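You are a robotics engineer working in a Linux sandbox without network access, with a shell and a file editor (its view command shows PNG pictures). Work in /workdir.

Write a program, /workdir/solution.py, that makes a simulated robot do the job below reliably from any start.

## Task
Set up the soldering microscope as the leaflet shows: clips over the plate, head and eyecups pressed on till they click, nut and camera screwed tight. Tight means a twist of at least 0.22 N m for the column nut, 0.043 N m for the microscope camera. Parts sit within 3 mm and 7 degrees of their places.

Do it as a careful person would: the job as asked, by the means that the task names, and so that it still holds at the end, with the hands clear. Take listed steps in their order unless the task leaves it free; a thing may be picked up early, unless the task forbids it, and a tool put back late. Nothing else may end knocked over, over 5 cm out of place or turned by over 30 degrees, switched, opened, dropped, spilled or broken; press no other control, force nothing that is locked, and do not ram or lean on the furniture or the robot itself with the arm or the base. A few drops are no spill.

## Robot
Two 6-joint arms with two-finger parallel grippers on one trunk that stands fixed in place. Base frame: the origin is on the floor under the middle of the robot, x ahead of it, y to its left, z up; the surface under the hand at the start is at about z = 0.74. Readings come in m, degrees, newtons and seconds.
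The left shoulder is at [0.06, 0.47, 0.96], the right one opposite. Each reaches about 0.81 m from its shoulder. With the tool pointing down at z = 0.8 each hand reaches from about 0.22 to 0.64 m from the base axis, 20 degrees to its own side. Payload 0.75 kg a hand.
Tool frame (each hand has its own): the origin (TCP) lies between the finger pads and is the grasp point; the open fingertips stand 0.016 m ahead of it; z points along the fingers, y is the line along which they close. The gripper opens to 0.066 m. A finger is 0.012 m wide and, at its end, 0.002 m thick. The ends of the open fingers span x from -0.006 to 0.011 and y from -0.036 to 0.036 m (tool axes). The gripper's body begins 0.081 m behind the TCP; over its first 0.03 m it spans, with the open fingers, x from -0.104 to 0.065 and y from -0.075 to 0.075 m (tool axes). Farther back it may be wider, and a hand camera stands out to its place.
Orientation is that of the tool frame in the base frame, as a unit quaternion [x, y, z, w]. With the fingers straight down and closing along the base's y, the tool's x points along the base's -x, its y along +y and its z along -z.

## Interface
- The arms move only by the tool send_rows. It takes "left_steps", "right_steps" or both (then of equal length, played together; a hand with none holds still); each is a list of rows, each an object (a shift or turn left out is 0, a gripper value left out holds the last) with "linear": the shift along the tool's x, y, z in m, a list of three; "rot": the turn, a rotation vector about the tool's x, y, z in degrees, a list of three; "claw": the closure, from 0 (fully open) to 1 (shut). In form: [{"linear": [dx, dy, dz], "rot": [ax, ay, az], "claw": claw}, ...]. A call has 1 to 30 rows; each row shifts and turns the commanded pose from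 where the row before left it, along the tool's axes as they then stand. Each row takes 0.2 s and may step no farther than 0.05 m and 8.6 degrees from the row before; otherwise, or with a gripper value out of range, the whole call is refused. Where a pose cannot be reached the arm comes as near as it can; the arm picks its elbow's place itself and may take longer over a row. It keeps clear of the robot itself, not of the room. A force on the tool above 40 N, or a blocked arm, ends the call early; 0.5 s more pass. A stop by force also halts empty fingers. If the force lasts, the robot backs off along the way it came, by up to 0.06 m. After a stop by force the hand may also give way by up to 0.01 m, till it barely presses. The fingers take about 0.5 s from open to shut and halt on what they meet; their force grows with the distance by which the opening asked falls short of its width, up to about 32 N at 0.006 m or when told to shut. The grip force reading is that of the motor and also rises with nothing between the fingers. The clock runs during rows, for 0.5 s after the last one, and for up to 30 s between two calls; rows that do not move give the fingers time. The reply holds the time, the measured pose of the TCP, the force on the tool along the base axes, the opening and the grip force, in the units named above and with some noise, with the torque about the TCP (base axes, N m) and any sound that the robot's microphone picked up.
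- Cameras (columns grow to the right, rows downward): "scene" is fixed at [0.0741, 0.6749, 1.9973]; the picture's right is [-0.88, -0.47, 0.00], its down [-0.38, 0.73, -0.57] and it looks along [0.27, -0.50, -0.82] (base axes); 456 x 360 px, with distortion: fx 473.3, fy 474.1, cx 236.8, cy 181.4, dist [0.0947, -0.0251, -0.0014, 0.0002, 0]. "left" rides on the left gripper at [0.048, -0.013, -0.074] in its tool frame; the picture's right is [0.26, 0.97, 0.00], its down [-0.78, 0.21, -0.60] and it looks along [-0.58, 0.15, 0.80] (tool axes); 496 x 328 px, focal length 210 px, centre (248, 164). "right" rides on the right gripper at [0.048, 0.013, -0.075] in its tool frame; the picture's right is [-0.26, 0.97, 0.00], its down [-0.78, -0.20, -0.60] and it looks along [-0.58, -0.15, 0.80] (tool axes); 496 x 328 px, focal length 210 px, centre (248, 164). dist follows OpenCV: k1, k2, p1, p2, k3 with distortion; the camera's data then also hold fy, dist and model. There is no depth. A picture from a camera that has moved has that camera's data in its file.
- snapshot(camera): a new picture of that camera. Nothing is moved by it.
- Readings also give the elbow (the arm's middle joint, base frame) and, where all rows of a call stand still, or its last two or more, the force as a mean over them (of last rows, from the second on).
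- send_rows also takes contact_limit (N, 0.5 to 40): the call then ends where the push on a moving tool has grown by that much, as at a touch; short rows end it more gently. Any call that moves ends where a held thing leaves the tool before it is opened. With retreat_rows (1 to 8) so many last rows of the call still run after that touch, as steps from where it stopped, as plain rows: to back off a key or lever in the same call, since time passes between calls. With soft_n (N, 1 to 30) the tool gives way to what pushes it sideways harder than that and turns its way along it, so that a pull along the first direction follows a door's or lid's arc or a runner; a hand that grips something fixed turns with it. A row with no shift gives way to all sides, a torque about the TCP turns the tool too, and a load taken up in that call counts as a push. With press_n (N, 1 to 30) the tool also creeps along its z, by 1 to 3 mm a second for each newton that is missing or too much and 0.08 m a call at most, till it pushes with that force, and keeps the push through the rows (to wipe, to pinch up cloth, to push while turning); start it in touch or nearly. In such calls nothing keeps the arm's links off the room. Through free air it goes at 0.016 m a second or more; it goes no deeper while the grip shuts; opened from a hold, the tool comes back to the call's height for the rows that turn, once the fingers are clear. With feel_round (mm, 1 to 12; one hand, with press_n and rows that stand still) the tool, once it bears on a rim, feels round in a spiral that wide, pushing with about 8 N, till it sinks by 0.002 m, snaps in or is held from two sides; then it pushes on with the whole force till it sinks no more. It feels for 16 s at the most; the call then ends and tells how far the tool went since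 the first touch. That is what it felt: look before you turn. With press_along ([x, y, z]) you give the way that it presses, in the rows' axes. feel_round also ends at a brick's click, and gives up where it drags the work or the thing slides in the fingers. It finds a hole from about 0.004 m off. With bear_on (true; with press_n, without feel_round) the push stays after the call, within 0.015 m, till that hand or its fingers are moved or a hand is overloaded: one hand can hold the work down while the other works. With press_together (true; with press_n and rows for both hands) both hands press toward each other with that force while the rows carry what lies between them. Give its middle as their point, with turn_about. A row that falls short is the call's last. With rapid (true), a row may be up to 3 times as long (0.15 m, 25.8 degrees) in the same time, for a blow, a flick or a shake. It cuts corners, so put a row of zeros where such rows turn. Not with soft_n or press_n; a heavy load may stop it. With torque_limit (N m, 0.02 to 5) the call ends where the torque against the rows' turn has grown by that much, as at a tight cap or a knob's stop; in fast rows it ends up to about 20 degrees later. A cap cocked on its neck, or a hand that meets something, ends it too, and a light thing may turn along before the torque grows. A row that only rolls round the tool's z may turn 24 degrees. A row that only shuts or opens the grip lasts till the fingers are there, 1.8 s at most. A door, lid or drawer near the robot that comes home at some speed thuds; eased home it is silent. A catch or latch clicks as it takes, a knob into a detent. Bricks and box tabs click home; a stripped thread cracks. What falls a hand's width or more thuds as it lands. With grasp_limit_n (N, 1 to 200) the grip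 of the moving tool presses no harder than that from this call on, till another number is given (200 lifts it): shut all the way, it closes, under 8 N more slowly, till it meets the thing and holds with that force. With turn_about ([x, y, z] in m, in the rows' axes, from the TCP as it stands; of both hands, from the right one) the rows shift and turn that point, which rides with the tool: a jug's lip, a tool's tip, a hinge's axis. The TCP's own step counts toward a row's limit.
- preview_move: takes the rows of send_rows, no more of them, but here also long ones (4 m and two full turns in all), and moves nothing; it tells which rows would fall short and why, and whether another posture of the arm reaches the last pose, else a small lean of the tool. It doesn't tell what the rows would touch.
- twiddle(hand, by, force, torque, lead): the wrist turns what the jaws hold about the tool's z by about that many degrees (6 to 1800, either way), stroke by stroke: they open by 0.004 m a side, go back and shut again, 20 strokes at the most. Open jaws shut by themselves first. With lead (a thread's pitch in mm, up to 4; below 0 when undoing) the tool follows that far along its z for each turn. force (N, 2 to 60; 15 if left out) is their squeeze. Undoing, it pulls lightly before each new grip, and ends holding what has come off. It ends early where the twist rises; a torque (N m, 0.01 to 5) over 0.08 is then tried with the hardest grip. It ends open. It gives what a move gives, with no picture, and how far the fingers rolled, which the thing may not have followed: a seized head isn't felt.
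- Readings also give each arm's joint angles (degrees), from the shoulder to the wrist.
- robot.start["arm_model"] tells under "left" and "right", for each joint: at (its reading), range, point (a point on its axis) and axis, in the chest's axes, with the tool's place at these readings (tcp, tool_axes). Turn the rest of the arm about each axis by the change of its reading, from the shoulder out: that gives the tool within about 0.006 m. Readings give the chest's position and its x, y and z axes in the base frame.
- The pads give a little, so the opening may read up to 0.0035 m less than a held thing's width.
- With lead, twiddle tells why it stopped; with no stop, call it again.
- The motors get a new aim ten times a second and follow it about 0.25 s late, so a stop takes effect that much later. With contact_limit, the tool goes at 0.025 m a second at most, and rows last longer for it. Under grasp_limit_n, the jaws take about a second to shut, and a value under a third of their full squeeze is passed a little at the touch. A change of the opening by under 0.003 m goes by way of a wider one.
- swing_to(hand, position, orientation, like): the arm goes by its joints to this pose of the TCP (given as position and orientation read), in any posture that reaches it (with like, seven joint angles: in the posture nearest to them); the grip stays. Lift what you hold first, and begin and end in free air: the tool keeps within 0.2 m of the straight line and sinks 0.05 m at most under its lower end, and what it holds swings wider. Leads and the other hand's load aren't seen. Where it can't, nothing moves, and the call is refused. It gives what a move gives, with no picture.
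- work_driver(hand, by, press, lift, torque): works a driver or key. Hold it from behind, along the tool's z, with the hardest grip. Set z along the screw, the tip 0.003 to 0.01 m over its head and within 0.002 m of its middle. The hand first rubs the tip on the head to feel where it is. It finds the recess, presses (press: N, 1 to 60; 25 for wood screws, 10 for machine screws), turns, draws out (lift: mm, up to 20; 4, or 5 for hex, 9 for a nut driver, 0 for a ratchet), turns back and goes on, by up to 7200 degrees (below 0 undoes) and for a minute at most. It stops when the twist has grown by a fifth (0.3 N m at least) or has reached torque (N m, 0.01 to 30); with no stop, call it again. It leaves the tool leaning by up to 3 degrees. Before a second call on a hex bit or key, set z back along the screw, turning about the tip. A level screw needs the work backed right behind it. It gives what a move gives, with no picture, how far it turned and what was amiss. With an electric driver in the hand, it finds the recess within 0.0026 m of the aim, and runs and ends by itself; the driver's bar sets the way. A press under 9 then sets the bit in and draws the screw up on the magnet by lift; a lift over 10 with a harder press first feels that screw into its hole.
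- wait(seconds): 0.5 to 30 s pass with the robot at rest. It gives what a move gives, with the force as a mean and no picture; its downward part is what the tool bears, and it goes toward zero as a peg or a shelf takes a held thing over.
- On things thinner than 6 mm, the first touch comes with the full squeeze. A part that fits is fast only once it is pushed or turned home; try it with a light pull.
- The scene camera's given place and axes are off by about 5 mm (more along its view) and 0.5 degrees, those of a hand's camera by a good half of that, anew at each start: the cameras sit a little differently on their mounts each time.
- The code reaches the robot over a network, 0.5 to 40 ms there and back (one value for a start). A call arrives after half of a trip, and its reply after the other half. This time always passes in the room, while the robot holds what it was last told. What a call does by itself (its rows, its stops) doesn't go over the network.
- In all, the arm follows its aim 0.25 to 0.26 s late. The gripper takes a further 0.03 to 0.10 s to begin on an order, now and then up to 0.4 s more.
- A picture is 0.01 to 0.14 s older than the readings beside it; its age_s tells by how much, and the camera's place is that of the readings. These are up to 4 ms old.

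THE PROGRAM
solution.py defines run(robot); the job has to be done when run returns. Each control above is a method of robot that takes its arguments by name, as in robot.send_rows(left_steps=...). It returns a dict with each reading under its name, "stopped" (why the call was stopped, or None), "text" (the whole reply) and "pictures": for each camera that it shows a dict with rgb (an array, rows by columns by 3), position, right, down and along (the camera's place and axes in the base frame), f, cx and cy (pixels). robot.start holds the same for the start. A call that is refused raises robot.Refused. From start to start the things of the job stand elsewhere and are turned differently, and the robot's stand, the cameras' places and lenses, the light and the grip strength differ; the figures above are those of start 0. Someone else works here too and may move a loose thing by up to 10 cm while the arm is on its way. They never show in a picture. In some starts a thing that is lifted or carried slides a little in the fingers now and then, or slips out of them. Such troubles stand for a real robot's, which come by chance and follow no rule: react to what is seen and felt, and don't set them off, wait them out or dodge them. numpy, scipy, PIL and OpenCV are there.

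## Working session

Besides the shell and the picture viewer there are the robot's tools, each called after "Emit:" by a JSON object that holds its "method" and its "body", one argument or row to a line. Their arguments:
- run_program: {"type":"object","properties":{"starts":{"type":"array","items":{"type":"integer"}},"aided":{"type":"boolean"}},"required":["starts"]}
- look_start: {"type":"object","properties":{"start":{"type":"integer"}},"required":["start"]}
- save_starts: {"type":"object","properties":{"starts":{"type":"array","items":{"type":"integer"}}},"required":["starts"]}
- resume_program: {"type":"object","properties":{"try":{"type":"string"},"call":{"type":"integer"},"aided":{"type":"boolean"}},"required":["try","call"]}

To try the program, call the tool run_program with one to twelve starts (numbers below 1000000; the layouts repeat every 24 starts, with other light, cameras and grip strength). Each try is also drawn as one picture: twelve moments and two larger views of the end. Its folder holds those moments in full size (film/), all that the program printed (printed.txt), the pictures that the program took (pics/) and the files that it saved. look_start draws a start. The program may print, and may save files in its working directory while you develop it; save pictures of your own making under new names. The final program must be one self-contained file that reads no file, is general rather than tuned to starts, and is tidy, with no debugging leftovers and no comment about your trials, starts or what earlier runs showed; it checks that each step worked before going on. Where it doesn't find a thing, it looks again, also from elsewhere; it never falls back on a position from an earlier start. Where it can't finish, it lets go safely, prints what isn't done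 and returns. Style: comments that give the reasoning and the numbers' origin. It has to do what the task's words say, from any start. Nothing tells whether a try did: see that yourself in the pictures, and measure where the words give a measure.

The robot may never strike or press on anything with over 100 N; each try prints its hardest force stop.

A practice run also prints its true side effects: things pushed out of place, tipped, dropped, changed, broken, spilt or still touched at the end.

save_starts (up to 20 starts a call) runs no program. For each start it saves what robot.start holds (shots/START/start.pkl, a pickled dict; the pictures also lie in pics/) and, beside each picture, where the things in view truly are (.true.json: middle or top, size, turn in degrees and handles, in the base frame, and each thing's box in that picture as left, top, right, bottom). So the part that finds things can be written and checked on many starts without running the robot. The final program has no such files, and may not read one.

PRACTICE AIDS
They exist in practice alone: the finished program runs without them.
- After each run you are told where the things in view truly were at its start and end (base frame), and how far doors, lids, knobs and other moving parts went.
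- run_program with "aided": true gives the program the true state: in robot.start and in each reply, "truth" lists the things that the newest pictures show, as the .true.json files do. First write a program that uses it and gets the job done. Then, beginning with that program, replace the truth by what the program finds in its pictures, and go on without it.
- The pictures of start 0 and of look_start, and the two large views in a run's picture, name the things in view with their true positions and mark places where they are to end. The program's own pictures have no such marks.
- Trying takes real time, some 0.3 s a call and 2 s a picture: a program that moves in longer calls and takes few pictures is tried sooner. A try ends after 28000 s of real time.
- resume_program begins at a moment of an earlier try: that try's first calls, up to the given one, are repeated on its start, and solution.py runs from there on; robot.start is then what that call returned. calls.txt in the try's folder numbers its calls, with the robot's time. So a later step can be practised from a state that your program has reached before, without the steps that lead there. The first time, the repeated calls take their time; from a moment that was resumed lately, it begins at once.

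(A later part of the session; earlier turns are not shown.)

```bash
cd /workdir; cat src/m_job.py; cat src/k_skills.py
```

```text
# ---------------------------------------------------------------- the job

class Job:
    def __init__(self, robot):
        self.robot, self.rng, self.troubled = robot, np.random.default_rng(0), False
        self.scene = scene = Scene(np.round(robot.start["chest position"], 2))
        scene.arms = [Arm(robot, side, scene) for side in ("left", "right")]

    def survey(self):
        """Finds stand and parts; a part that is missed now is sought when its turn comes."""
        for last in (False, False, True):
            try:
                return find_parts(self.scene.kit, first_survey(self.robot, self.scene, self.rng), self.scene, self.rng, 4)
            except Trouble as trouble:
                if last:
                    raise
                print(f"Looking again: {trouble}.")

    def found_in_seat(self, part):
        """A part that was lost at its seat may have stayed in it, or on its rim."""
        scene, last, results = self.scene, part.T, []
        turned = turn(EZ, heading((inv(part.seat) @ last)[:, 0]))
        tried = [last] + [part.seat @ shift(z=height) @ turned for height in (0, part.short or 6 * MM, min(part.entry, 25 * MM))]
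        scene.parts.append(part)
        views = tour(scene, plan_survey(scene.arms, scene, apply(tried[1], part.skin[::16]), [], 3, (0.16, 0.24), self.rng))
        for part.T in tried:
            doubt = information(part.T, 2, (5, 5, 10), part.T[:3, :3] @ part.shape.middle)
            results.append((fit(views, scene.things, {part: doubt}, (), (7, 4, 2, 2))[part][0], part.T))
        share, part.T = max(results, key=lambda result: result[0])
        if share < 0.45:
            scene.parts.remove(part)
            part.T = last
        return part in scene.parts

    def seek(self, part):
        """Looks for a part round the place where it was last seen, then over the whole bench."""
        scene, spots = self.scene, bench_spots(self.scene)
        near = spots[np.linalg.norm((spots - part.middle)[:, :2], axis=1) < 0.14]
        for arm in scene.arms:
            if arm.opening < arm.WIDEST - 3 * MM:
                arm.grip(arm.WIDEST)
        aside, up, _, _ = part.offset()
        if aside < 25 * MM and -10 * MM < up < part.entry + 40 * MM and self.found_in_seat(part):
            return
        for places, count, rounds in ((near, 5, 2), (spots, 16, 4)):
            if len(places):
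                views = tour(scene, plan_survey(scene.arms, scene, places, [], count, (0.2, 0.32), self.rng))
                if find_parts([part], views, scene, self.rng, rounds):
                    return
        raise Trouble(f"the {part.name} is nowhere to be seen")

    def put(self, arm, site, final):
        """Takes the held part to its seat or to a rest, lets go and checks where it stays."""
        part, placing = arm.held, Placing(arm, site, final)
        placing.approach()
        if final and part.catch:
            placing.click()
        else:
            if site.exact:
                placing.enter()
            placing.lower()
        withdraw(arm)
        if not final:
            locate(arm, part)
        elif is_seated(arm, part, self.rng):
            part.done = not part.tight
        else:
            raise Trouble(f"the {part.name} is not in its place")

    def set_down(self, arm):
        """Frees a hand: its part goes back to where it lay, or to the nearest rest that this hold allows."""
        part = arm.held
        sites = [Site(self.scene, part, arm.source, entry=14 * MM, exact=True)] + rests(self.scene, part, self.rng)
        costs = [site.rate(arm, site.T @ site.variants @ inv(arm.hold), arm.grasp.span).min()
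                 + 10 * np.linalg.norm(site.T[:3, 3] - part.middle) for site in sites]
        self.put(arm, sites[np.argmin(costs + self.rng.random(len(sites)))], False)

    def step(self, part, plan, shunned):
        """Does the next thing that a part needs, whatever state it is in. Returns whether the plan asks for no more."""
        scene = self.scene
        arm = next((arm for arm in scene.arms if arm.held is not None), None)
        if part.clicked:
            scene.parts = [other for other in scene.parts if other is not part] + [part]
            part.settle()
            part.done = True
        elif arm is not None:
            # After a mishap the same hold gets one more try; then the part is set down and looked at afresh.
            held, arm.retried = arm.held, arm.retried + 1
            if held is part and arm.retried == 1 and arm.bound_for_seat:
                self.put(arm, seat_of(scene, part), True)
            else:
                self.set_down(arm)
                forget(scene, held)
        elif part.mounted:
            screw_home(scene, part)
        elif part not in scene.parts:
            self.seek(part)
        else:
            move = plan(scene, part, self.rng, shunned)
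            if move is None:
                return True
            shunned.append((move.arm, move.grasp))
            move.part.T, move.arm.bound_for_seat = move.part.T @ move.taken, move.final
            take(scene.use(move.arm), move.part, move.grasp)
            self.put(move.arm, move.target, move.final)
            shunned.clear()
        return part.done

    def recover(self):
        """Brings both hands into free air, and finds out whether they still hold what they did."""
        scene = self.scene
        for arm in sorted(scene.arms, key=lambda arm: arm.opening < 35 * MM):
            if arm.held is not None and not arm.held.clicked:
                arm.call(self.robot.wait, seconds=1)
                try:
                    check_hold(arm, {}, 2)
                    lift_clear(arm)
                except Lost:
                    arm.grip(arm.WIDEST / 2)
            elif arm.engaged is not None:
                withdraw(arm)

    def look_again(self, part):
        """After repeated mishaps nothing is taken for granted: the stand may have slid, and a loose part is sought anew."""
        scene, stand = self.scene, self.scene.stand
        if any(arm.held is not None for arm in scene.arms):
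            return
        views = tour(scene, plan_survey(scene.arms, scene, apply(stand.T, grid((-.09, .09), (-.07, .07), [.02])), [], 4,
                                        (0.26, 0.33), self.rng))
        for view in views:
            view.arm.expect(view)
        marks, results, before = scene.marks + [other for other in scene.parts if other.mounted], [], stand.T
        for reaches in ((5, 3, 2), (28, 16, 8, 4, 2)):
            stand.T = before
            found = fit(views, scene.things, {stand: information(before, (15, 15, 0.01), (0.01, 0.01, 8))}, marks, reaches)
            results.append((found[stand][0], stand.T))
        stand.T = max(results, key=lambda result: result[0])[1]
        if part in scene.parts and not part.mounted:
            forget(scene, part)

    def pursue(self, part, plan, steps):
        """Works on a part for so many steps at most. Each mishap is followed by a fresh start from what is seen."""
        shunned, mishaps = [], 0
        for _ in range(steps):
            try:
                if self.troubled:
                    self.recover()
                    if mishaps and mishaps % 3 == 0:
                        self.look_again(part)
                self.troubled = False
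                if self.step(part, plan, shunned):
                    return
            except Trouble as trouble:
                self.troubled, mishaps = True, mishaps + 1
                print(f"Trying again: {trouble}.")

    def assemble(self):
        for part in self.scene.parts[:]:
            self.pursue(part, fetching, 6)
        for part in self.scene.kit:
            self.pursue(part, next_move, 24)
            if not part.done:
                raise Trouble(f"the {part.name} cannot be brought to its place")

    def leave(self):
        """Lets go of everything where it can stay, and takes the hands clear."""
        for _ in range(4):
            try:
                self.recover()
                for arm in self.scene.arms:
                    if arm.held is not None:
                        self.set_down(arm)
                return self.scene.use(None)
            except Trouble as trouble:
                print(f"While leaving: {trouble}.")


def run(robot):
    job = Job(robot)
    try:
        job.survey()
        job.assemble()
    except Trouble as trouble:
        print(f"Giving up: {trouble}.")
    job.leave()
    left = [part.name for part in job.scene.kit if not part.done]
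    print("Not done: " + ", ".join(left) + "." if left else "The microscope is set up.")


# ---------------------------------------------------------------- taking a part up

class Lost(Trouble):
    """A part is not where it was believed to be."""


def observe(arm, loose, earlier=(), slid=1.0, reaches=(5, 3, 2)):
    """Takes a picture and fits the camera, the loose things and the held part to it; `slid` scales how far
    that part may have moved in the fingers. Returns the view and the share of edges found of each thing."""
    scene, view, part = arm.scene, arm.look(), arm.held
    # Work shifts the stand on the board and swings the focus arm on its column, each with all that it bears.
    bases = {scene.stand: information(scene.stand.T, (0.3, 0.3, 0.01), (0.01, 0.01, 0.15))}
    bases.update({thing: information(thing.T, 0.05, (0.03, 0.03, 0.3)) for thing in scene.parts if thing.shape is ARM and thing.mounted})
    view.info, loose = view.info / 2, {**bases, **loose}
    if part is not None:
        in_hand = Thing(part.shape, inv(arm.cal.mount) @ arm.hold)
        view.near.append(in_hand)
        # The pads fix it across them, and it turns most easily about the line between them.
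        loose[in_hand] = information(inv(arm.cal.mount), (slid, 0.4, slid), (0.5 + 0.7 * slid, 2.5 * slid, 0.5 + 0.7 * slid),
                                     in_hand.T[:3, :3] @ arm.grasp.pinch)
    marks = scene.marks + [thing for thing in scene.parts if thing.mounted]
    found = fit([*earlier, view], [thing for thing in scene.things if thing is not part], loose, marks, reaches)
    arm.local = view.T @ inv(arm.cal.tool(view.q) @ arm.cal.mount)
    if part is not None:
        arm.hold, found[part] = arm.cal.mount @ in_hand.T, found[in_hand]
        part.T = arm.tool() @ arm.hold
    return view, found


def forget(scene, part):
    scene.parts.remove(part)
    part.fasten(None)


def lose(scene, part, how):
    forget(scene, part)
    return Lost(f"the {part.name} {how}")


def sight(arm, part, shift_mm, turn_deg, reaches, earlier=()):
    """Fits a part that may be off by so much: along its lie, across it and upright. Returns the view and the share of its edges found."""
    doubt = information(turn(EZ, heading(part.T[:3, 2])), shift_mm, turn_deg, part.T[:3, :3] @ part.shape.middle)
    view, found = observe(arm, {part: doubt}, earlier, reaches=reaches)
    return view, found[part][0]


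def likely_poses(part, scene):
    """Where a loose part may be and how far off, the likeliest first. Looks from one side tell little of height and tilt,
    least of all for a clip, whose end mirrors the table; so what lies about flat is first taken to lie quite flat."""
    near, flat, clip = (7, 4, 2, 2), levelled(part, scene), part.shape is CLIP
    options = [(part.T, 2, (5, 1.5, 5) if clip else 5, near), (part.T, 6, 12, (16, 10, 5, 3, 2))]
    off = difference(flat @ pose(None, part.shape.middle), part.T @ pose(None, part.shape.middle))
    if abs(off[2]) < 4 * MM and np.linalg.norm(off[3:]) < (20 if clip else 6) * DEG and not np.ptp(scene.ground(apply(flat, part.skin))):
        rolls = abs(flat[2, 2]) < 0.5 and not clip
        options.insert(0, (flat, (2.5, 2.5, 0.4), (5 if rolls else 0.7, 0.7, 5), near))
    return options


def locate(arm, part, earlier=()):
    """Refines a part's pose from near by, or finds that it has gone. A mounted one can only turn and rise."""
    if part.mounted:
        part.settle(part.offset()[1])
        view, share = sight(arm, part, 1, (1, 1, 12), (10, 6, 3, 2))
        if share < 0.3:
            raise Trouble(f"the {part.name} does not show where it should")
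        return view
    before, results = part.T, []
    for part.T, *doubt in likely_poses(part, arm.scene):
        view, share = sight(arm, part, *doubt, earlier)
        results.append((share - 0.04 * len(results), part.T, arm.local, view))
        if share > 0.58:
            break
    share, part.T, arm.local, view = max(results, key=lambda result: result[0])
    if share < 0.42:
        part.T = before
        raise lose(arm.scene, part, "is not where it was")
    if part.shape is ZOOM:
        repoint(part, pointer_votes(part, [*earlier, view], arm.scene), 0.15)
    return view


def repoint(part, votes, lead):
    """Turns a part to where its leaf or key shows clearly, and by some lead better than about where it was thought."""
    if votes.max() > max(0.28, votes[[-1, 0, 1]].max() + lead):
        part.T = part.T @ turn(EZ, 2 * votes.argmax())


def inspect(arm, part, rng):
    """Measures the direction of a seated part's leaf or key, which shows well only from above."""
    scene, spot = arm.scene, apply(part.T, POINTERS[part.shape][1].middle)
    q = outlooks(arm, np.tile(spot, (1500, 1)), rng.uniform(0.11, 0.17, 1500), rng)
    q = q[arm.gaps(q, arm.opening) > 18 * MM]
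    rays = unit((arm.cal.tool(q) @ arm.cal.mount)[:, :3, 3] - spot)
    in_view = scene.clearance(spot + rays[:, None] * np.arange(12, 100, 8)[:, None] * MM, 0) > 2 * MM
    merit, votes = in_view + rays[:, 2] - 0.1 * np.abs(q - arm.q).max(1), np.zeros(180)
    for _ in range(min(4, len(q))):
        best = merit.argmax()
        merit -= (rays @ rays[best]) ** 30
        try:
            arm.travel(q[best])
        except NoWay:
            continue
        votes += pointer_votes(part, [observe(arm, {})[0]], scene)
        if votes.max() > 0.4:
            break
    repoint(part, votes, -1)


def is_seated(arm, part, rng):
    """Whether a part that was let go sits in its place. One picture tells little of depth and tilt, so a
    free fit that strays still counts if the part fits the picture about as well in its seat, or has clicked."""
    height = part.short if part.tight else 0
    freely = sight(arm, part, 2, 4, (7, 4, 2, 2))[1]
    seen, (aside, up, tilt, _) = part.T, part.offset()
    part.settle(height)
    if not (freely > 0.45 and aside < 2.5 * MM and abs(up - height) < 2.5 * MM and tilt < 5):
        if sight(arm, part, 0.8, (1, 1, 3), (4, 2, 2))[1] < max(freely - 0.2, 0.4) and not part.clicked:
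            part.fasten(None)
            part.T = seen
            locate(arm, part)
            return False
        part.settle(height)
    if part.shape in POINTERS:
        # Nothing holds a clip to its direction; a key that has missed its slot is 20 degrees off at least.
        inspect(arm, part, rng)
        if abs(part.offset()[3]) > (3.5 if part.shape is CLIP else 12):
            part.fasten(None)
        else:
            part.settle()
    return part.mounted


def widest_opening(arm, part, tools):
    """How far the fingers can be open at these poses without coming much nearer to the part's neighbours, and the gap then left."""
    q, openings = arm.angles(np.array(tools)), np.minimum(arm.grasp.span + np.array([60, 24, 16, 12, 9]) * MM, arm.WIDEST)
    if np.isnan(q).any():
        raise NoWay(f"the {arm.side} arm does not reach the {part.name}")
    gaps = np.array([arm.gaps(q, opening, skip=[part], tips=2 * MM).min() for opening in openings])
    return openings[np.argmax(gaps >= min(gaps.max() - 0.5 * MM, 8 * MM))], gaps.max()


def close_in(arm, part, aim, opening=None):
    """Brings the open fingers round a part, to the pose that `aim` gives for where it is seen."""
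    def tool(back):
        tips = apply(aim(), hand_balls(arm.grasp.span)[:, :3])
        low = (tips[:, 2] - arm.scene.ground(tips)).min()
        return moved(aim(), max(1 * MM - low, 0) * EZ) @ at(z=-back)

    def look(*earlier):
        planned = apply(part.T, part.skin)
        view = locate(arm, part, earlier)
        if np.linalg.norm(apply(part.T, part.skin) - planned, axis=1).max() > 9 * MM and not (earlier and part.mounted):
            raise Trouble(f"the {part.name} lies otherwise than it seemed to")
        return view

    wide = opening or widest_opening(arm, part, [tool(45), tool(20)])[0]
    if wide < arm.opening - 3 * MM:
        arm.grip(wide)
    arm.travel(tool(45))
    if wide > arm.opening + 3 * MM:
        arm.grip(wide)
    first = look()
    arm.engaged = part
    arm.line(tool(20), 8 * MM)
    look(first)
    if not opening:
        opening, gap = widest_opening(arm, part, [tool(10), aim()])
        if gap < 0.5 * MM:
            raise Trouble(f"there is no room for the fingers beside the {part.name}")
        opening = min(opening, arm.grasp.span + 24 * MM)
    if opening < arm.opening - 3 * MM:
        arm.grip(opening)
    arm.reach(tool(8), 5 * MM)
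    miss = arm.reach(tool(0), 3 * MM)
    above = arm.tool()[2, 3] - tool(0)[2, 3]
    if miss > 2 * MM and 0 < above < 2 * MM:            # a fingertip drags on the ground: once more, a little higher
        arm.line(moved(arm.tool(), 3 * MM * EZ), 3 * MM, free=False)
        miss = arm.reach(moved(tool(0), (above + 0.7 * MM) * EZ), 3 * MM)
    if miss > 3.5 * MM:
        raise Trouble(f"the fingers do not get round the {part.name}")


def withdraw(arm):
    """Opens the fingers and backs them away from a part."""
    part, here = arm.engaged, arm.tool()
    opening = min(widest_opening(arm, part, [here])[0], arm.grasp.span + 16 * MM)
    arm.held = None
    if arm.opening < opening - 2 * MM:
        arm.grip(opening)
    arm.slack.forget(1)
    arm.engaged = None
    arm.retreat(here @ at(z=-12), 4 * MM, free=False)
    arm.retreat(here @ at(z=-40), 12 * MM)


def take(arm, part, grasp):
    """Grasps a part and lifts it clear."""
    arm.grasp = grasp
    close_in(arm, part, lambda: part.T @ grasp.T)
    # Closing centres the part between the pads and squares it to them; along them it stays as it was.
    seen = difference(inv(arm.tool()) @ part.T @ pose(None, grasp.pinch), inv(grasp.T) @ pose(None, grasp.pinch))
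    hold = twist(inv(grasp.T) @ pose(None, grasp.pinch), seen * [1, 0, 1, 0, 1, 0]) @ pose(None, -grasp.pinch)
    arm.grip(0)
    if not grasp.least < arm.opening < grasp.width + 2.5 * MM:
        raise Trouble(f"the fingers missed the {part.name}")
    if arm.opening < part.width + MM:
        hold = hold @ turn(EZ, grasp.swing)
    arm.held, arm.hold, arm.source, arm.retried = part, hold, part.T, 0
    arm.slack.forget(1)
    lift_clear(arm)
    check_hold(arm, {}, 1.5)


def lift_clear(arm):
    """Draws the held part out of its seat, or up from the bench and from what holds it there."""
    part = arm.held
    aside, up, tilt, _ = part.offset()
    if aside < 8 * MM and tilt < 20 and -5 * MM < up < part.entry + 10 * MM:
        arm.retreat(moved(arm.tool(), (part.entry + 20 * MM - up) * part.seat[:3, 2]), 5 * MM, free=False)
    elif apply(part.T, part.skin)[:, 2].min() < TABLE_Z + 35 * MM:
        arm.hoist(30 * MM)


def check_hold(arm, loose, slid):
    """Makes sure that the part is still in the fingers, and measures how."""
    part, hold = arm.held, arm.hold
    poses_before = {thing: thing.T for thing in loose}
    if arm.opening > max(arm.grasp.least - 2 * MM, min(arm.grasp.least, MM)):
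        for scale, reaches in ((slid, (6, 3, 2)), (5, (20, 12, 6, 3, 2))):
            arm.hold = hold
            for thing, T in poses_before.items():
                thing.T = T
            if observe(arm, loose, slid=scale, reaches=reaches)[1][part][0] > 0.45:
                return
        arm.hold = hold
        return
    arm.held = arm.engaged = None
    raise lose(arm.scene, part, "slipped out of the fingers")


# ---------------------------------------------------------------- putting it in its place

class Placing:
    """A held part on its way into a seat or onto a rest. Heights are measured from there along the way in."""

    def __init__(self, arm, site, final):
        self.arm, self.part, self.site, self.final = arm, arm.held, site, final
        self.parent = self.part.parent if final else arm.scene.stand
        self.entry, self.short = site.entry, self.part.short * final
        costs = site.rate(arm, site.T @ site.variants @ inv(arm.hold), arm.grasp.span)
        if costs.min() == np.inf:
            raise NoWay(f"as it is held, the {self.part.name} cannot be put there")
        self.on_parent = inv(self.parent.T) @ site.T @ site.variants[costs.argmin()]
        self.way_on_parent = self.parent.T[:3, :3].T @ site.way

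    @property
    def goal(self):
        return self.parent.T @ self.on_parent

    @property
    def way(self):
        return self.parent.T[:3, :3] @ self.way_on_parent

    @property
    def height(self):
        return (self.part.T[:3, 3] - self.goal[:3, 3]) @ self.way

    def tool(self, height, aside=(0, 0), spin=0):
        return moved(self.goal @ shift(*aside) @ turn(EZ, spin), height * self.way) @ inv(self.arm.hold)

    def look(self, slid):
        """Higher up, the play of the seats below adds up; the part that takes this one is fitted within that play."""
        parent, loose = self.parent, {}
        if parent.shape not in (STAND, ARM):
            parent.settle()
            loose = {parent: information(parent.T, (0.7, 0.7, 0.4), (0.4, 0.4, 1), parent.T[:3, :3] @ parent.shape.middle)}
        check_hold(self.arm, loose, slid)

    def approach(self):
        self.arm.travel(self.tool(self.entry + 22 * MM))
        self.look(1.5)
        self.arm.line(self.tool(self.entry + 9 * MM), 5 * MM)
        self.look(0.5)

    def touch(self):
        self.arm.line(self.tool(self.entry + 3.5 * MM), 2.5 * MM)
        self.arm.line(self.tool(self.entry - 5.5 * MM), 2 * MM, free=False)

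    def enter(self):
        """Lowers the part past the seat's mouth. On the rim it is stirred; if that fails, it is lifted and aimed anew."""
        arm, inside = self.arm, max(self.entry - 2.8 * MM, self.short + 1.0 * MM)
        for attempt in range(5):
            self.touch()
            if self.height > inside:
                self.stir(3 + attempt / 2, (2 + attempt / 2) * MM)
            if self.height < inside:
                return
            arm.line(self.tool(self.entry + 9 * MM), 4 * MM, free=False)
            self.look(1)
        raise Trouble(f"the {self.part.name} does not go in")

    def lower(self):
        """Slides the part down until it stops; a key finds its slot by a twist to and fro.
        At a rest the fingertips may meet the ground a few mm before the part does."""
        arm, near_enough = self.arm, np.clip(self.entry / 5, 2 * MM, 4 * MM) if self.final else 5 * MM
        if self.height > self.short + 14 * MM:
            arm.line(self.tool(self.short + 9 * MM), 8 * MM, free=False)
        arm.line(self.tool(self.short - 3 * MM), 3 * MM, free=False)
        for attempt in range(4):
            self.look(0.7)
            if self.height < self.short + near_enough:
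                return
            self.stir(3 + attempt, (1 + attempt) * MM, 0 if self.part.round else 3 + attempt)
            arm.line(self.tool(max(self.height - 9 * MM, self.short - 3 * MM)), 3 * MM, free=False)
        raise Trouble(f"the {self.part.name} sticks")

    def stir(self, newtons, radius, spin=0.0, turns=2):
        """Presses while the hand circles about the aim and twists to and fro; the soft arm lets the seat guide the part."""
        u = np.arange(1, 7 * turns + 2) / (7 * turns + 1)
        swell, angle = np.minimum(1, 2.5 * np.sin(np.pi * u)), 2 * np.pi * turns * u
        path = self.arm.angles(np.array([self.tool(self.height, k * radius * np.array([np.cos(a), np.sin(a)]), k * spin * np.sin(1.5 * a))
                                         for k, a in zip(swell, angle)]))
        if np.isnan(path).any():
            raise NoWay(f"the {self.arm.side} arm does not reach that far")
        self.arm.play(path, push=self.arm.torque(path, -newtons * self.way, np.zeros(3)), free=False)

    def press(self):
        """Presses harder and harder until the catch is heard. The force's line meets that between the pads,
        or the part would swing about it; and each step takes back what the soft wrist has strayed, or it would tip the part."""
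        arm, start, strayed = self.arm, self.arm.tool(), 0
        across = unit(np.cross(start[:3, 1], self.part.T[:3, :3] @ arm.grasp.pinch))
        way = self.way - (self.way @ across) * across
        for newtons in (5, 9, 13, 16, 19, 21, 23, 24):
            astray = arm.q - arm.angles(moved(start, (arm.tool() - start)[:3, 3] @ self.way * self.way))
            if self.part.clicked or newtons > self.part.catch or not np.linalg.norm(arm.chain.jacobian(arm.q)[:3] @ astray) < 8 * MM:
                return
            strayed, path = strayed + astray, np.tile(arm.q, (6, 1))
            arm.play(path, arm.torque(path, -newtons * way, np.zeros(3)) - STIFFNESS * (strayed + astray), free=False)

    def square(self):
        """Turns the part to its direction. It may roll between the pads, so each go is followed by a look."""
        for _ in range(4):
            if abs(self.part.offset()[3]) > 1.8:
                self.stir(1, 0, turns=1)
                self.look(3)

    def click(self):
        """Sets the part on its catch and presses it home. From the rim it would slide off, so there it is stirred or aimed anew."""
        arm, part = self.arm, self.part

        def on_rim():                           # a picture may err by a mm, so the test gets milder
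            return not part.clicked and self.height > self.entry - (1.3 - 0.3 * attempt) * MM

        for attempt in range(5):
            self.touch()
            self.look(0.7)
            for _ in range(2):
                if on_rim():
                    self.stir(2, (2 + attempt / 2) * MM)
                    self.look(2)
            if not on_rim():
                self.square()
                if not part.clicked:
                    self.stir(2, 0, turns=1)
                self.press()
                self.stir(1, 0, turns=1)
                self.look(2)
                aside, up, tilt, _ = part.offset()
                if part.clicked or aside < 3 * MM and -3 * MM < up < 0.5 * MM and tilt < 5 and attempt:
                    return self.square()
            arm.line(self.tool(self.entry + 9 * MM), 4 * MM, free=False)
            self.look(1.5)
        raise Trouble(f"the {part.name} does not click")
```

```bash
cd /workdir; cat src/j_plan.py src/da_kit.py src/d_shapes.py
```

```text
# ---------------------------------------------------------------- choosing arm and grasp

PLAY = 9 * MM                                   # the least by which the fingers open beyond a part


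class Site:
    """A pose at which a part is taken up or put down, and what each grasp costs there.
    The part comes and goes along `way`: for 25 mm, or if it has an `entry`, until it is 22 mm clear of that."""

    def __init__(self, scene, part, T, way=EZ, entry=3 * MM, variants=None, exact=False):
        self.scene, self.part, self.T, self.way, self.entry, self.exact = scene, part, T, way, entry, exact
        self.variants = part.spins if variants is None else variants
        self.known = {}

    def costs(self, arm, wanted):
        """For the wanted grasps (a mask): the least cost of each, and the variant of the pose that has it."""
        grasps = self.part.grasps
        cost, choice = self.known.setdefault(arm, (np.full(len(grasps), np.nan), np.zeros(len(grasps), int)))
        spans, wanted = np.array([grasp.span for grasp in grasps]), wanted & [g.rank < MAKESHIFT or not self.exact for g in grasps]
        for span in set(spans[wanted & np.isnan(cost)]):
            new = np.flatnonzero(wanted & np.isnan(cost) & (spans == span))
            tools = self.T @ self.variants @ np.array([grasps[k].T for k in new])[:, None]
            table = self.rate(arm, tools.reshape(-1, 4, 4), span).reshape(len(new), -1)
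            cost[new], choice[new] = table.min(1), table.argmin(1)
        return np.where(wanted, cost, np.inf), choice

    def rate(self, arm, tools, span):
        """Little room in the joints, little clearance, a hand that lies flat and a laden shoulder all cost.
        A gap no wider than the hand's aim is good (2.5 mm) is the last resort."""
        along = [pose(None, self.way * (self.entry + 22 * MM) * u) @ tools for u in (0.35, 1)]
        q = arm.angles(np.array([tools, tools @ at(z=-20), tools @ at(z=-45), *along]))
        room = arm.room(q).min(0)
        cost, alive = np.full(len(tools), np.inf), np.flatnonzero((room > 3) & (tools[:, 2, 2] < 0.1))
        gap = np.full(len(tools), np.inf)
        for k, allowance in enumerate(np.array([0, 3, 6, 0, 4]) * MM):
            gap[alive] = np.minimum(gap[alive], arm.gaps(q[k, alive], min(span + PLAY, arm.WIDEST), skip=[self.part],
                                                         tips=2 * MM) - allowance)
            alive = alive[gap[alive] > 0]
        q = q[0, alive]
        cost[alive] = (np.maximum(22 - room[alive], 0) ** 2 / 60 + np.maximum(9 - gap[alive] / MM, 0) ** 2 / 10
                       + 1.5 * (1 + tools[alive, 2, 2]) + 0.1 * q[:, 3] ** 2 + 0.05 * q[:, 5] ** 2
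                       + 2 * np.maximum(0.4 - arm.spare(q, self.part), 0) + 80 * (gap[alive] < 2.5 * MM))
        return cost


def lying_at(scene, part):
    """Where a loose part is now, with all the ways in which that pose can be read."""
    variants = part.spins
    if part.round:                              # one of its spins has the fingers close exactly level
        variants = turns(EZ, heading(part.T[2, :2]) + np.arange(0, 360, 7.5))
    if part.flip is not None:
        variants = np.concatenate([variants, variants @ part.flip])
    return Site(scene, part, part.T, variants=variants)


def seat_of(scene, part, T=None):
    """A part's own seat, or another of that kind."""
    T = part.seat if T is None else T
    return Site(scene, part, T, T[:3, 2], part.entry, exact=True)


def ease(site):
    """The cost of the best grasp at a site."""
    return Move(site, site, site.scene.arms).cost


class Move:
    """The cheapest way for one arm to carry a part from one site to another."""

    def __init__(self, source, target, arms, shunned=()):
        self.part, self.target, self.cost, self.final = source.part, target, np.inf, False
        part = source.part
        own = np.array([grasp.cost for grasp in part.grasps])
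        for arm in arms:
            first, second = (target, source) if target.exact or target.known and not source.known else (source, target)
            total = own + first.costs(arm, own < np.inf)[0]
            total += second.costs(arm, total < self.cost)[0]
            for other, grasp in shunned:        # what went wrong before is tried again only for want of better
                total += [(g.rank == grasp.rank) * (0.7 + 2.5 * (other is arm and np.abs(g.T - grasp.T).max() < 0.1)) for g in part.grasps]
            k = total.argmin()
            if total[k] < self.cost:
                self.cost, self.arm, self.grasp = total[k], arm, part.grasps[k]
                self.taken, self.given = (site.variants[site.known[arm][1][k]] for site in (source, target))


def free_spots(scene, part, reach):
    """Flat places on the board and the table with nothing within `reach`."""
    spots = apply(scene.board.T, grid(np.arange(*WORK_X, .012), np.arange(*WORK_Y, .012), [0]))
    rim = turns(EZ, range(0, 360, 45))[:, :3, 0] * (min(reach, 30 * MM) + 4 * MM)
    ground = np.array([scene.ground(spots + offset) for offset in rim])
    spots[:, 2] = ground[0]
    on_bench = apply(inv(scene.board.T), spots)[:, 0] > WORK_X[0] + reach + 15 * MM
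    spots = spots[on_bench & (np.ptp(ground, axis=0) == 0) & (np.abs(apply(inv(scene.board.T), spots)[:, 1]) < 0.5)]
    column = spots[:, None] + np.outer([6, 30, 60], EZ) * MM
    gaps = scene.clearance(column, 0, [scene.table, scene.board, part], horizon=reach + 30 * MM) - reach
    return spots[gaps > 8 * MM], gaps[gaps > 8 * MM]


def rests(scene, part, rng):
    """Places where a part can be set down to be grasped anew, in the ways that it stands or lies still."""
    lies = [] if part.shape is CLIP else [np.eye(4)]
    if abs(part.T[2, 2]) < 0.6:
        lies.append(pose(levelled(part, scene)[:3, :3]))
    elif part.T[2, 2] < 0 and part.flip is None:
        lies.append(turn(EY, 90))
    sites = []
    for lie in lies:
        spots, gaps = free_spots(scene, part, np.linalg.norm(apply(lie, part.skin - part.shape.middle)[:, :2], axis=1).max())
        # Where both arms reach, and in each arm's easy reach; roomy places first.
        far = np.array([np.linalg.norm(spots - arm.chain.shoulder, axis=1) for arm in scene.arms])
        merits, chosen = [far.max(0)] * 4 + [np.abs(one - 0.53) + 0.1 * far.max(0) for one in far] * 2, []
        for merit in merits:
            merit = merit - 3 * gaps + sum(np.linalg.norm(spots - spots[k], axis=1) < 0.05 for k in chosen)
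            chosen += [merit.argmin()] if len(spots) else []
        count = 1 if part.round and lie[2, 2] > 0.9 else 2 if len(part.spins) == 4 and lie[2, 2] > 0.9 else 5
        for k in chosen:
            for T in turns(EZ, rng.uniform(0, 360) + np.arange(count) * (45 if count == 2 else 72)) @ lie:
                T[:3, 3] = spots[k] - T[:3, :3] @ part.shape.middle
                T[2, 3] += spots[k, 2] - apply(T, part.shape.vertices)[:, 2].min()
                sites.append(Site(scene, part, T))
    return sites


def making_room(scene, part, rng):
    """If neighbours hem a part in: the move that takes the worst of them away."""
    everything = scene.parts

    def ease_without(others):
        scene.parts = [other for other in everything if other not in others]
        cost = ease(lying_at(scene, part))
        scene.parts = everything
        return cost

    def gap(other):
        return other.shape.distance(apply(inv(other.T) @ part.T, part.skin)).min()

    near = sorted((other for other in everything if other is not part and not other.mounted and gap(other) < 0.07), key=gap)
    if near and ease_without([]) > ease_without(near) + 12:
        for other in sorted(near, key=lambda other: ease_without([other])):
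            here = lying_at(scene, other)
            moves = [Move(here, rest, scene.arms) for rest in rests(scene, other, rng)
                     if np.linalg.norm(rest.T[:3, 3] - part.middle) > 0.13]
            if moves and min(move.cost for move in moves) < 25:
                return min(moves, key=lambda move: move.cost)
    return None


def fetching(scene, part, rng, shunned):
    """If the microscope, built up to this part's turn, would bar the way to it: the move that takes it to a better place now."""
    def ease_later(site):
        earlier = scene.kit[:scene.kit.index(part)]
        lying = [other.T for other in earlier]
        for other in earlier:
            other.T = other.seat
        cost = ease(Site(scene, part, site.T, variants=site.variants))
        for other, T in zip(earlier, lying):
            other.T = T
        return cost

    here = lying_at(scene, part)
    best, least = None, ease_later(here) - 4
    if least > 12 and least > ease(here):
        for rest in rests(scene, part, rng):
            move = Move(here, rest, scene.arms, shunned)
            if move.cost < least and move.cost + ease_later(rest) < least:
                best, least = move, move.cost + ease_later(rest)
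    return best


def choose_among_twins(scene, part):
    """Of two equal parts, the one that is much easier to bring to this seat takes it."""
    for twin in scene.parts:
        if twin.shape is part.shape and twin is not part and not twin.mounted:
            own, other = (sum(Move(lying_at(scene, one), seat_of(scene, one, seat), scene.arms).cost
                              for one, seat in zip(pair, (part.seat, twin.seat))) for pair in ((part, twin), (twin, part)))
            if other < own - 1:
                part.T, twin.T = twin.T, part.T


def next_move(scene, part, rng, shunned):
    """Straight to the seat if that is easy; else to the rest from which the whole way is cheapest."""
    choose_among_twins(scene, part)
    here, seat = lying_at(scene, part), seat_of(scene, part)
    best = Move(here, seat, scene.arms, shunned)
    least, best.final = best.cost, True
    if least < 9:
        return best
    room = making_room(scene, part, rng)
    if room is not None:
        return room
    # A clip swivels in its hole, so it may go in askew and be set right from above.
    holes = [seat_of(scene, part, T) for T in part.seat @ turns(EZ, [-90, -60, -30, 30, 60, 90]) if part.shape is CLIP]
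    for rest in holes + rests(scene, part, rng):
        there = Move(here, rest, scene.arms, shunned)
        if there.cost + 4 < least:
            # A rest with no way on still counts if it stands the part up or brings it nearer.
            gain = 5 * (rest.T[2, 2] - part.T[2, 2]) + 10 * np.linalg.norm(part.T[:2, 3] - seat.T[:2, 3]) \
                - 10 * np.linalg.norm(rest.T[:2, 3] - seat.T[:2, 3])
            onward = [Move(rest, seat, scene.arms).cost, 60 - 5 * gain]
            if min(onward) > 20 and there.cost + 12 < least:
                onward += [Move(rest, hole, scene.arms).cost + 6 for hole in holes]
            if there.cost + 4 + min(onward) < least:
                best, least = there, there.cost + 4 + min(onward)
    if least == np.inf:
        raise Trouble(f"no hand can take the {part.name} where it lies")
    return best


# ---------------------------------------------------------------- the leaflet's steps

def about(height, axis, degrees):
    return at(z=height) @ turn(axis, degrees) @ at(z=-height)


ANY_SIDE, SQUARE = range(0, 360, 15), (0, 90, 180, 270)
PAD_MIDDLE, FINGERTIP = 3, 16.2                 # the pads' middle along the tool's x and their end along its z, mm
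MAKESHIFT = 10                                  # the rank of a grasp that is too unsure for seating a part
LEANS = np.r_[-165:-60:15, -60:61:10, 75:181:15, -45, 45]


class Part(Thing):
    """A loose part and how it is mounted. Lengths are given in mm.

    key:     the colour by which it is looked for
    mass:    in kg, from the arm's sag under it
    seat:    the thing that takes it, and its pose there
    entry:   how far above that pose it first meets its seat
    width:   what the fingers close on
    grips:   points (x, z) to pinch it at, each with the fingertips' reach past that point and, where the part
             is thinner there, its width; the best first
    sides:   the directions in which the fingers can lean
    makeshifts: grasps that only serve to carry it to a rest, each as a grip with its width, side and roll
    spins:   turns about its axis that change nothing; `flip`: a turn over that changes nothing
    twins:   poses that a picture may confuse with the true one
    short:   how far above its place it stops until it is pressed or screwed home
    tight:   the twist in N m that it is to be screwed to
    catch:   the greatest push in N that it may need to click home
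    """

    def __init__(self, name, shape, key, mass, seat, entry, width, grips, sides=(0,), makeshifts=(), spins=(0,), flip=None,
                 twins=(), short=0.0, tight=None, catch=0):
        super().__init__(shape, np.eye(4), name)
        self.key, (self.parent, self.on_parent), self.entry, self.width = key, seat, entry * MM, width * MM
        self.mass, self.spins, self.flip, self.twins = mass, turns(EZ, spins), flip, np.array(twins)
        self.short, self.tight, self.catch, self.round = short * MM, tight, catch, len(spins) > 4
        self.skin, self.clicked, self.done = shape.surface(80)[0], False, False
        self.radius = np.linalg.norm(self.skin[:, :2], axis=1).max()
        self.grasps = self.admitted([Grasp(self, rank, lean, *(*grip, width)[:4], side)
                                     for rank, grip in enumerate(grips) for side in sides for lean in LEANS]
                                    + [Grasp(self, MAKESHIFT, lean, *grip) for grip in makeshifts for lean in LEANS])

    @property
    def seat(self):
        return self.parent.T @ self.on_parent

    @property
    def mounted(self):
        return self.base is not None

    def offset(self):
        """How far it is from its seat: aside and up in m, tilted and turned in degrees."""
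        D = inv(self.seat) @ self.T
        if self.flip is not None and D[2, 2] < 0:
            D = D @ self.flip
        turned = 0 if self.round else wrap(heading(D[:, 0]), 360 / len(self.spins))
        return np.hypot(*D[:2, 3]), D[2, 3], angle_between(D[:3, 2], EZ), turned

    def settle(self, height=0.0):
        """A seat fixes place and tilt better than a picture does; only the turn about the axis is kept as seen."""
        turned = 0 if self.shape is ZOOM else heading((inv(self.seat) @ self.T)[:, 0])      # a key holds the zoom body
        self.T = self.seat @ shift(z=height) @ turn(EZ, turned)
        self.fasten(self.parent)

    def admitted(self, grasps):
        """Those grasps in which the fingers, shut or open, meet the part with their pads alone."""
        skin = self.shape.surface(500)[0]
        x, y, z = np.moveaxis(carry(np.linalg.inv([grasp.T for grasp in grasps]), skin) / MM, -1, 0)
        left, right, inner, outer = (np.interp(z, FINGER_SECTIONS[:, 0], column) for column in FINGER_SECTIONS.T[1:])
        beyond = np.abs(y) - np.array([[grasp.width] for grasp in grasps]) / MM / 2
        swept = (z < FINGERTIP + 1) & (x > left - 0.5) & (x < right + 0.5) & (beyond > inner + 0.6) & (beyond < outer + 8)
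        return [grasp for grasp, bad in zip(grasps, swept.any(1) | (z < -70).any(1)) if not bad]


class Grasp:
    """The tool's pose in a part's axes. The fingers close across the part's axis, unless rolled, and lean from it.
    They open beyond `span`, and read between `least` and `width` once shut, since the pads give up to 3.5 mm.
    A square that is taken askew may `swing` flat between them."""

    def __init__(self, part, rank, lean, x, z, reach, width, side, roll=0):
        self.rank, self.lean, self.side, self.pinch, self.width = rank, lean, side, np.array([x, 0, z]) * MM, width * MM
        self.least = max(min(self.width, part.width) - 5 * MM, MM) if width > 3.5 else -np.inf
        self.span, self.swing = max(self.width, part.width), wrap(side, 90) * (rank == MAKESHIFT)
        self.T = at(x, 0, z) @ turn(EX, roll) @ turn(EZ, side) @ turn(EY, 180 - lean) @ at(-PAD_MIDDLE, 0, reach - FINGERTIP)
        self.cost = 0.7 * rank + min(abs(lean) / 25, 2 + abs(lean) / 90) + 5 * abs(self.swing) * part.radius


def askew(z, reach, width, sides=range(15, 90, 15)):
    """Grasps on a square toward its corners, whose radius is 3 mm."""
    return [(0, z, reach, (width - 6) * np.sqrt(2) * np.cos((side % 90 - 45) * DEG) + 6, side) for side in sides]


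def kit(stand):
    """The parts in the leaflet's order."""
    def column(height):
        return stand, at(65, 0, height)

    def clip(y):
        leaf = turn(EZ, heading((-25, -y)))     # from its hole toward the plate's middle
        return Part("stage clip", CLIP, STEEL, 0.01, (stand, at(-15, y, 10.4) @ leaf), 9.4, 13, [(0, 27, 2.5), (0, 5.5, 3, 4.8)],
                    ANY_SIDE, [(22, 19.8, 3, 0.8, 0, roll) for roll in (90, -90)], twins=[about(19.8, EX, 180)])

    def eyepiece(mouth):
        return Part("eyepiece", EYEPIECE, BLACK, 0.06, (head, mouth @ at(z=-21)), 21, 29.8, [(0, 33, 6), (0, 35, 4)],
                    spins=ANY_SIDE, twins=[about(32, EX, 180)])

    def cup(under):
        return Part("eyecup", CUP, GREEN, 0.01, (under, at(z=42.9)), 7.1, 35.4, [(0, 9, 4), (0, 10.5, 3)],
                    spins=ANY_SIDE, twins=[about(7.8, EX, 180)], short=2.5, catch=13)

    plate = Part("stage plate", PLATE, BLUE, 0.03, (stand, at(-40, 0, 19.8)), 2.4, 60, [(0, 7, 2.5), (0, 7.5, 1.5)],
                 spins=ANY_SIDE, flip=about(5, EX, 180))
    spacer = Part("long spacer", SPACER, BLACK, 0.05, column(33.8), 136.2, 34, [(0, 62, 8), (0, 50, 8), (0, 37, 8)],
                  makeshifts=askew(62, 8, 34), spins=SQUARE, flip=about(37.5, EX, 180))
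    arm = Part("focus arm", ARM, BLACK, 0.2, column(108.8), 61.2, 44.6, [(-10, 40, 8), (-5, 38, 8), (0, 30, 8)], (0, 180),
               askew(49.5, 2, 44.6, grid((90, 270), (-30, -15, 0, 15, 30)).sum(1)))
    collar = Part("red collar", COLLAR, RED, 0.01, column(158.8), 11.2, 34.2, [(0, 7, 3), (0, 8.5, 2)],
                  makeshifts=askew(7, 3, 34.2), spins=SQUARE, flip=about(6.1, EX, 180))
    nut = Part("column nut", NUT, BLACK, 0.02, column(170.8), 13.7, 37.4, [(0, 10.5, 3.5), (0, 12, 2.5)],
               spins=ANY_SIDE, short=8, tight=0.22)
    light = Part("ring light", LIGHT, YELLOW, 0.04, (arm, at(-105, 0, -6.1)), 19.5, 58.8, [(0, 25, 2.5), (0, 26, 1.5)], spins=ANY_SIDE)
    zoom = Part("zoom body", ZOOM, BLACK, 0.2, (arm, at(-105, 0, -10.8)), 33.7, 57, [(0, 57, 6), (0, 66, 8)], ANY_SIDE)
    # Screwing the camera on takes up the play of key and column, 3 degrees clockwise; half of that is allowed for.
    head = Part("microscope head", HEAD, BLACK, 0.15, (zoom, at(z=82.3) @ turn(EZ, 1.5)), 8, 29.6,
                [(11, 50, 8), (11, 53, 5)], ANY_SIDE, short=5, catch=24)
    eyepieces = [eyepiece(mouth) for mouth in EYE_TUBES]
    adapter = Part("camera adapter", ADAPTER, NAVY, 0.05, (head, at(11, 0, 37.4)), 21, 29.8, [(0, 38, 8), (0, 41, 4)],
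                   spins=ANY_SIDE, twins=[about(35.7, EX, 180)])
    camera = Part("microscope camera", CAMERA, RED, 0.08, (adapter, at(z=51.4)), 4.9, 39.2, [(0, 27, 8)],
                  makeshifts=askew(29, 8, 39.2), spins=SQUARE, short=2.4, tight=0.043,
                  twins=[about(25.3, *way) for way in ((EX, 90), (EX, -90), (EY, 90), (EY, -90), (EX, 180))])
    return [plate, clip(50), clip(-50), spacer, arm, collar, nut, light, zoom, head,
            *eyepieces, *map(cup, eyepieces), adapter, camera]


# The kit, in mm, as measured in close pictures. Each part stands as it will when mounted, x away
# from the robot, its origin on its axis at its lowest point; the stand and the board share theirs.
TABLE = Shape(block(400, 600, -40, -8, TABLE_BLUE, at(205)))
BOARD = Shape(prism([(0, 0, 0, -8, BROWN), (145, 380, 0, -8, BROWN), (145, 380, 0, 0, GREY), (0, 0, 0, 0, GREY)]))
HOLDERS = Shape(*[tube(12, 15.5, 0, 11.2, BLACK, at(-105, y)) for y in (-150, -215, -280)],
                tube(18.1, 21.4, 0, 13.2, BLACK, at(90, -160)),
                *[tube(2.8, 6.4, 0, 11.5, BLACK, at(-70, y)) for y in (255, 305)])
STAND = Shape(block(110, 80, 0, 12.7, WHITE, corner=12, bevel=2), block(104.1, 74.1, 10, 19.8, WHITE),
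              tube(30.4, 34, 18, 22.2, BLACK, at(-40)),
              *[rod(2.7, 18, 19.85, HOLE, at(-15, y), sides=16) for y in (50, -50)],
              block(20.8, 20.8, 18, 33.8, WHITE, at(65), corner=3, bevel=0.8),
              block(10.9, 10.9, 30, 170, STEEL, at(65), corner=1, bevel=1.5),
              rod(3.8, 165, 184.5, STEEL, at(65), sides=20))
LEAFLET = Shape(block(1, 210, 0, 297, WHITE, turn(EY, 30)))
PLATE = Shape(lathe([(0, 0, BLUE), (28.8, 0, BLUE), (30, 1.2, BLUE), (30, 9.4, BLUE), (29.4, 10, BLUE), (0, 10, BLUE)]))
POST = (lathe([(0, 0, STEEL), (1.5, 0, STEEL), (2.4, 1.2, STEEL), (2.4, 22, STEEL), (0, 22, STEEL)], sides=20),
        rod(6.5, 18.8, 32, STEEL, bevel=1, sides=24))
LEAF = block(21, 3.4, 19.4, 20.2, STEEL, at(21))
CLIP = Shape(*POST, LEAF)
SPACER = Shape(sleeve(11.5, 17, 75, BLACK, 3, 0.5, 1.5))
ARM = Shape(sleeve(11.3, 22.3, 50, WHITE, 3, 0.8, 1.2), block(17.1, 18.9, 0, 43.3, WHITE, at(-38.3), 3, 1.5),
            *[rod(16.4, 19.4, 34.7, BLACK, at(-38, 0, 23.7) @ turn(EX, a), bevel=1) for a in (90, -90)],
            block(12, 16, 0, 13.35, WHITE, at(-66)), tube(24.2, 33.1, 0, 13.4, WHITE, at(-105), 1.5),
            *[block(4.2, 2.5, 10, 29.3, WHITE, at(-67.6, y)) for y in (7.3, -7.3)])
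COLLAR = Shape(sleeve(11.6, 17.1, 12.2, RED, 3.6, 0.8, 1.5))
NUT = Shape(lathe([(4.1, 0, BLACK), (16.7, 0, BLACK), (16.7, 3, BLACK), (18.6, 3, BLACK), (18.6, 16.7, BLACK),
                   (4.1, 16.7, BLACK), (4.1, 0, BLACK)]))
LIGHT = Shape(tube(17.9, 23.6, 0, 20, BLACK), tube(17.9, 29.4, 20, 28.8, YELLOW, lead=1.5))
BARREL = (rod(17, 0, 35, BLACK), rod(28.2, 34.2, 80.4, WHITE, bevel=1), rod(28.5, 51.6, 69.6, BLACK),
          lathe([(0, 78, STEEL), (17.4, 78, STEEL), (17.4, 88.6, STEEL), (16.4, 89.6, STEEL), (12.9, 89.6, GLASS), (0, 89.6, GLASS)]))
KEY = block(8, 3.7, 34.5, 43.2, BLACK, at(32.6))
ZOOM = Shape(*BARREL, KEY)
POINTERS = {CLIP: (Shape(*POST), Shape(LEAF)), ZOOM: (Shape(*BARREL), Shape(KEY))}      # round bodies and what sticks out of them
EYE_TUBES = [at(-31.8, y, 65.1) @ turn(EY, -30) for y in (31, -31)]          # their mouths
HEAD = Shape(tube(17.8, 26.6, 0, 12, BLACK), block(25.9, 47, 11, 36.4, WHITE, corner=8.3, bevel=1.5),
             tube(12, 14.8, 33, 58.4, STEEL, at(11), 1.4),
             *[solid for T in EYE_TUBES
               for solid in (tube(12, 14.8, -20.8, 0, BLACK, T, 1.2), rod(14.8, -42, -20.8, WHITE, T))])
SHANK = lathe([(0, 0, STEEL), (10.6, 0, STEEL), (11.6, 1, STEEL), (11.6, 22, STEEL), (0, 22, STEEL)])
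EYEPIECE = Shape(SHANK, rod(14.9, 21, 42.9, BLACK, bevel=0.7), rod(12.2, 40, 50, BLACK, bevel=1))
CUP = Shape(lathe([(12.6, 0, GREEN), (15.8, 0, GREEN), (17.8, 15, GREEN), (14.1, 15.7, GREEN), (12.6, 15.7, GREEN),
                   (12.6, 0, GREEN)]))
ADAPTER = Shape(SHANK, rod(14.9, 21, 50.4, NAVY, bevel=0.7),
                lathe([(0, 48, STEEL), (12.1, 48, STEEL), (12.1, 55.6, STEEL), (11.4, 56.3, STEEL), (7.9, 56.3, GLASS),
                       (0, 56.3, GLASS)]))
CAMERA = Shape(tube(12.7, 15.9, 0, 9.7, STEEL), block(19.6, 19.6, 8.8, 41.8, RED, corner=2.9, bevel=0.8))

# The robot's own cross beam with the arms' feet and the camera's mast, in the chest's axes.
TRUNK = Shape(block(132, 610, -220, -125, BLACK, at(44)), rod(30, -125, 1000, BLACK, at(-30), sides=8),
              *[rod(75, -125, 40, BLACK, at(60, y), sides=8) for y in (470, -470)])

# What to keep out of on the benches at both sides, where others work: cloth on the left, a jig and bottles on the right.
BESIDE = [Shape(block(400, 300, -8, 42, GREY, at(205, 920))),
          Shape(block(300, 300, -8, 95, GREY, at(300, -920)), block(180, 300, -8, 295, GREY, at(420, -920)))]

# A finger's sections in tool axes, mm: z, least and greatest x, inner and outer y beyond half the opening.
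FINGER_SECTIONS = np.array([(-76, -24, 24, 6, 27), (-50, -25, 31, 5.5, 27), (-36, -19.5, 21, 4.6, 23),
                            (16.2, -1.6, 8.5, 0, 1.6)])


def finger_corners(sections, opening, grown=0.0):
    """Both fingers' corners in mm: (finger, section, corner, 3)."""
    z, x0, x1, y0, y1 = (sections + np.array([0, -1, 1, -1, 1]) * grown).T
    one = np.stack([np.c_[x, y + opening / MM / 2, z] for x, y in ((x1, y1), (x0, y1), (x0, y0), (x1, y0))], 1)
    return np.array([one, one[:, ::-1] * [1, -1, 1]])


def finger_shape(opening):
    """What the fingers hide from the hand's camera, with a small allowance."""
    solids = []
    for rings in finger_corners(FINGER_SECTIONS, opening, 0.7):
        caps = rings[[0, -1]].mean(1, keepdims=True).repeat(4, 1) + [0, 0, 0.7]
        solids.append(Solid(np.concatenate([caps[:1], rings, caps[1:]]), [FINGER] * (len(rings) + 1)))
    return Shape(*solids)


@functools.lru_cache(maxsize=200)
def hand_balls(opening):
    """The gripper as balls (x, y, z, radius) in tool axes, in m."""
    heights = [16.2, 13, 9, 4, -2, -9, -17, -26, -36, -44, -52, -64]
    sections = np.array([[np.interp(z, FINGER_SECTIONS[:, 0], column) for column in FINGER_SECTIONS.T] for z in heights])
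    corners = finger_corners(sections, opening)
    fingers = np.concatenate([corners, (corners[:, :, [0, 2]] + corners[:, :, [1, 3]]) / 2], 2).reshape(-1, 3)
    bracket = apply(turn(EY, 25), grid((-14, 0, 14), (-17, 0, 17), (-6, 6))) + [-89, 0, -111]
    groups = [(fingers, 0), (grid((-17, 0, 17), np.linspace(-66, 66, 9), [-86]), 12),
              (grid([55], (-13, 13), [-80]), 13), (bracket, 10), (grid((-55, -35), [0], [-115]), 20),
              (grid([-8], [0], (-125, -150, -175, -200)), 34)]
    return np.vstack([np.c_[points, np.full(len(points), radius)] for points, radius in groups]) * MM
```

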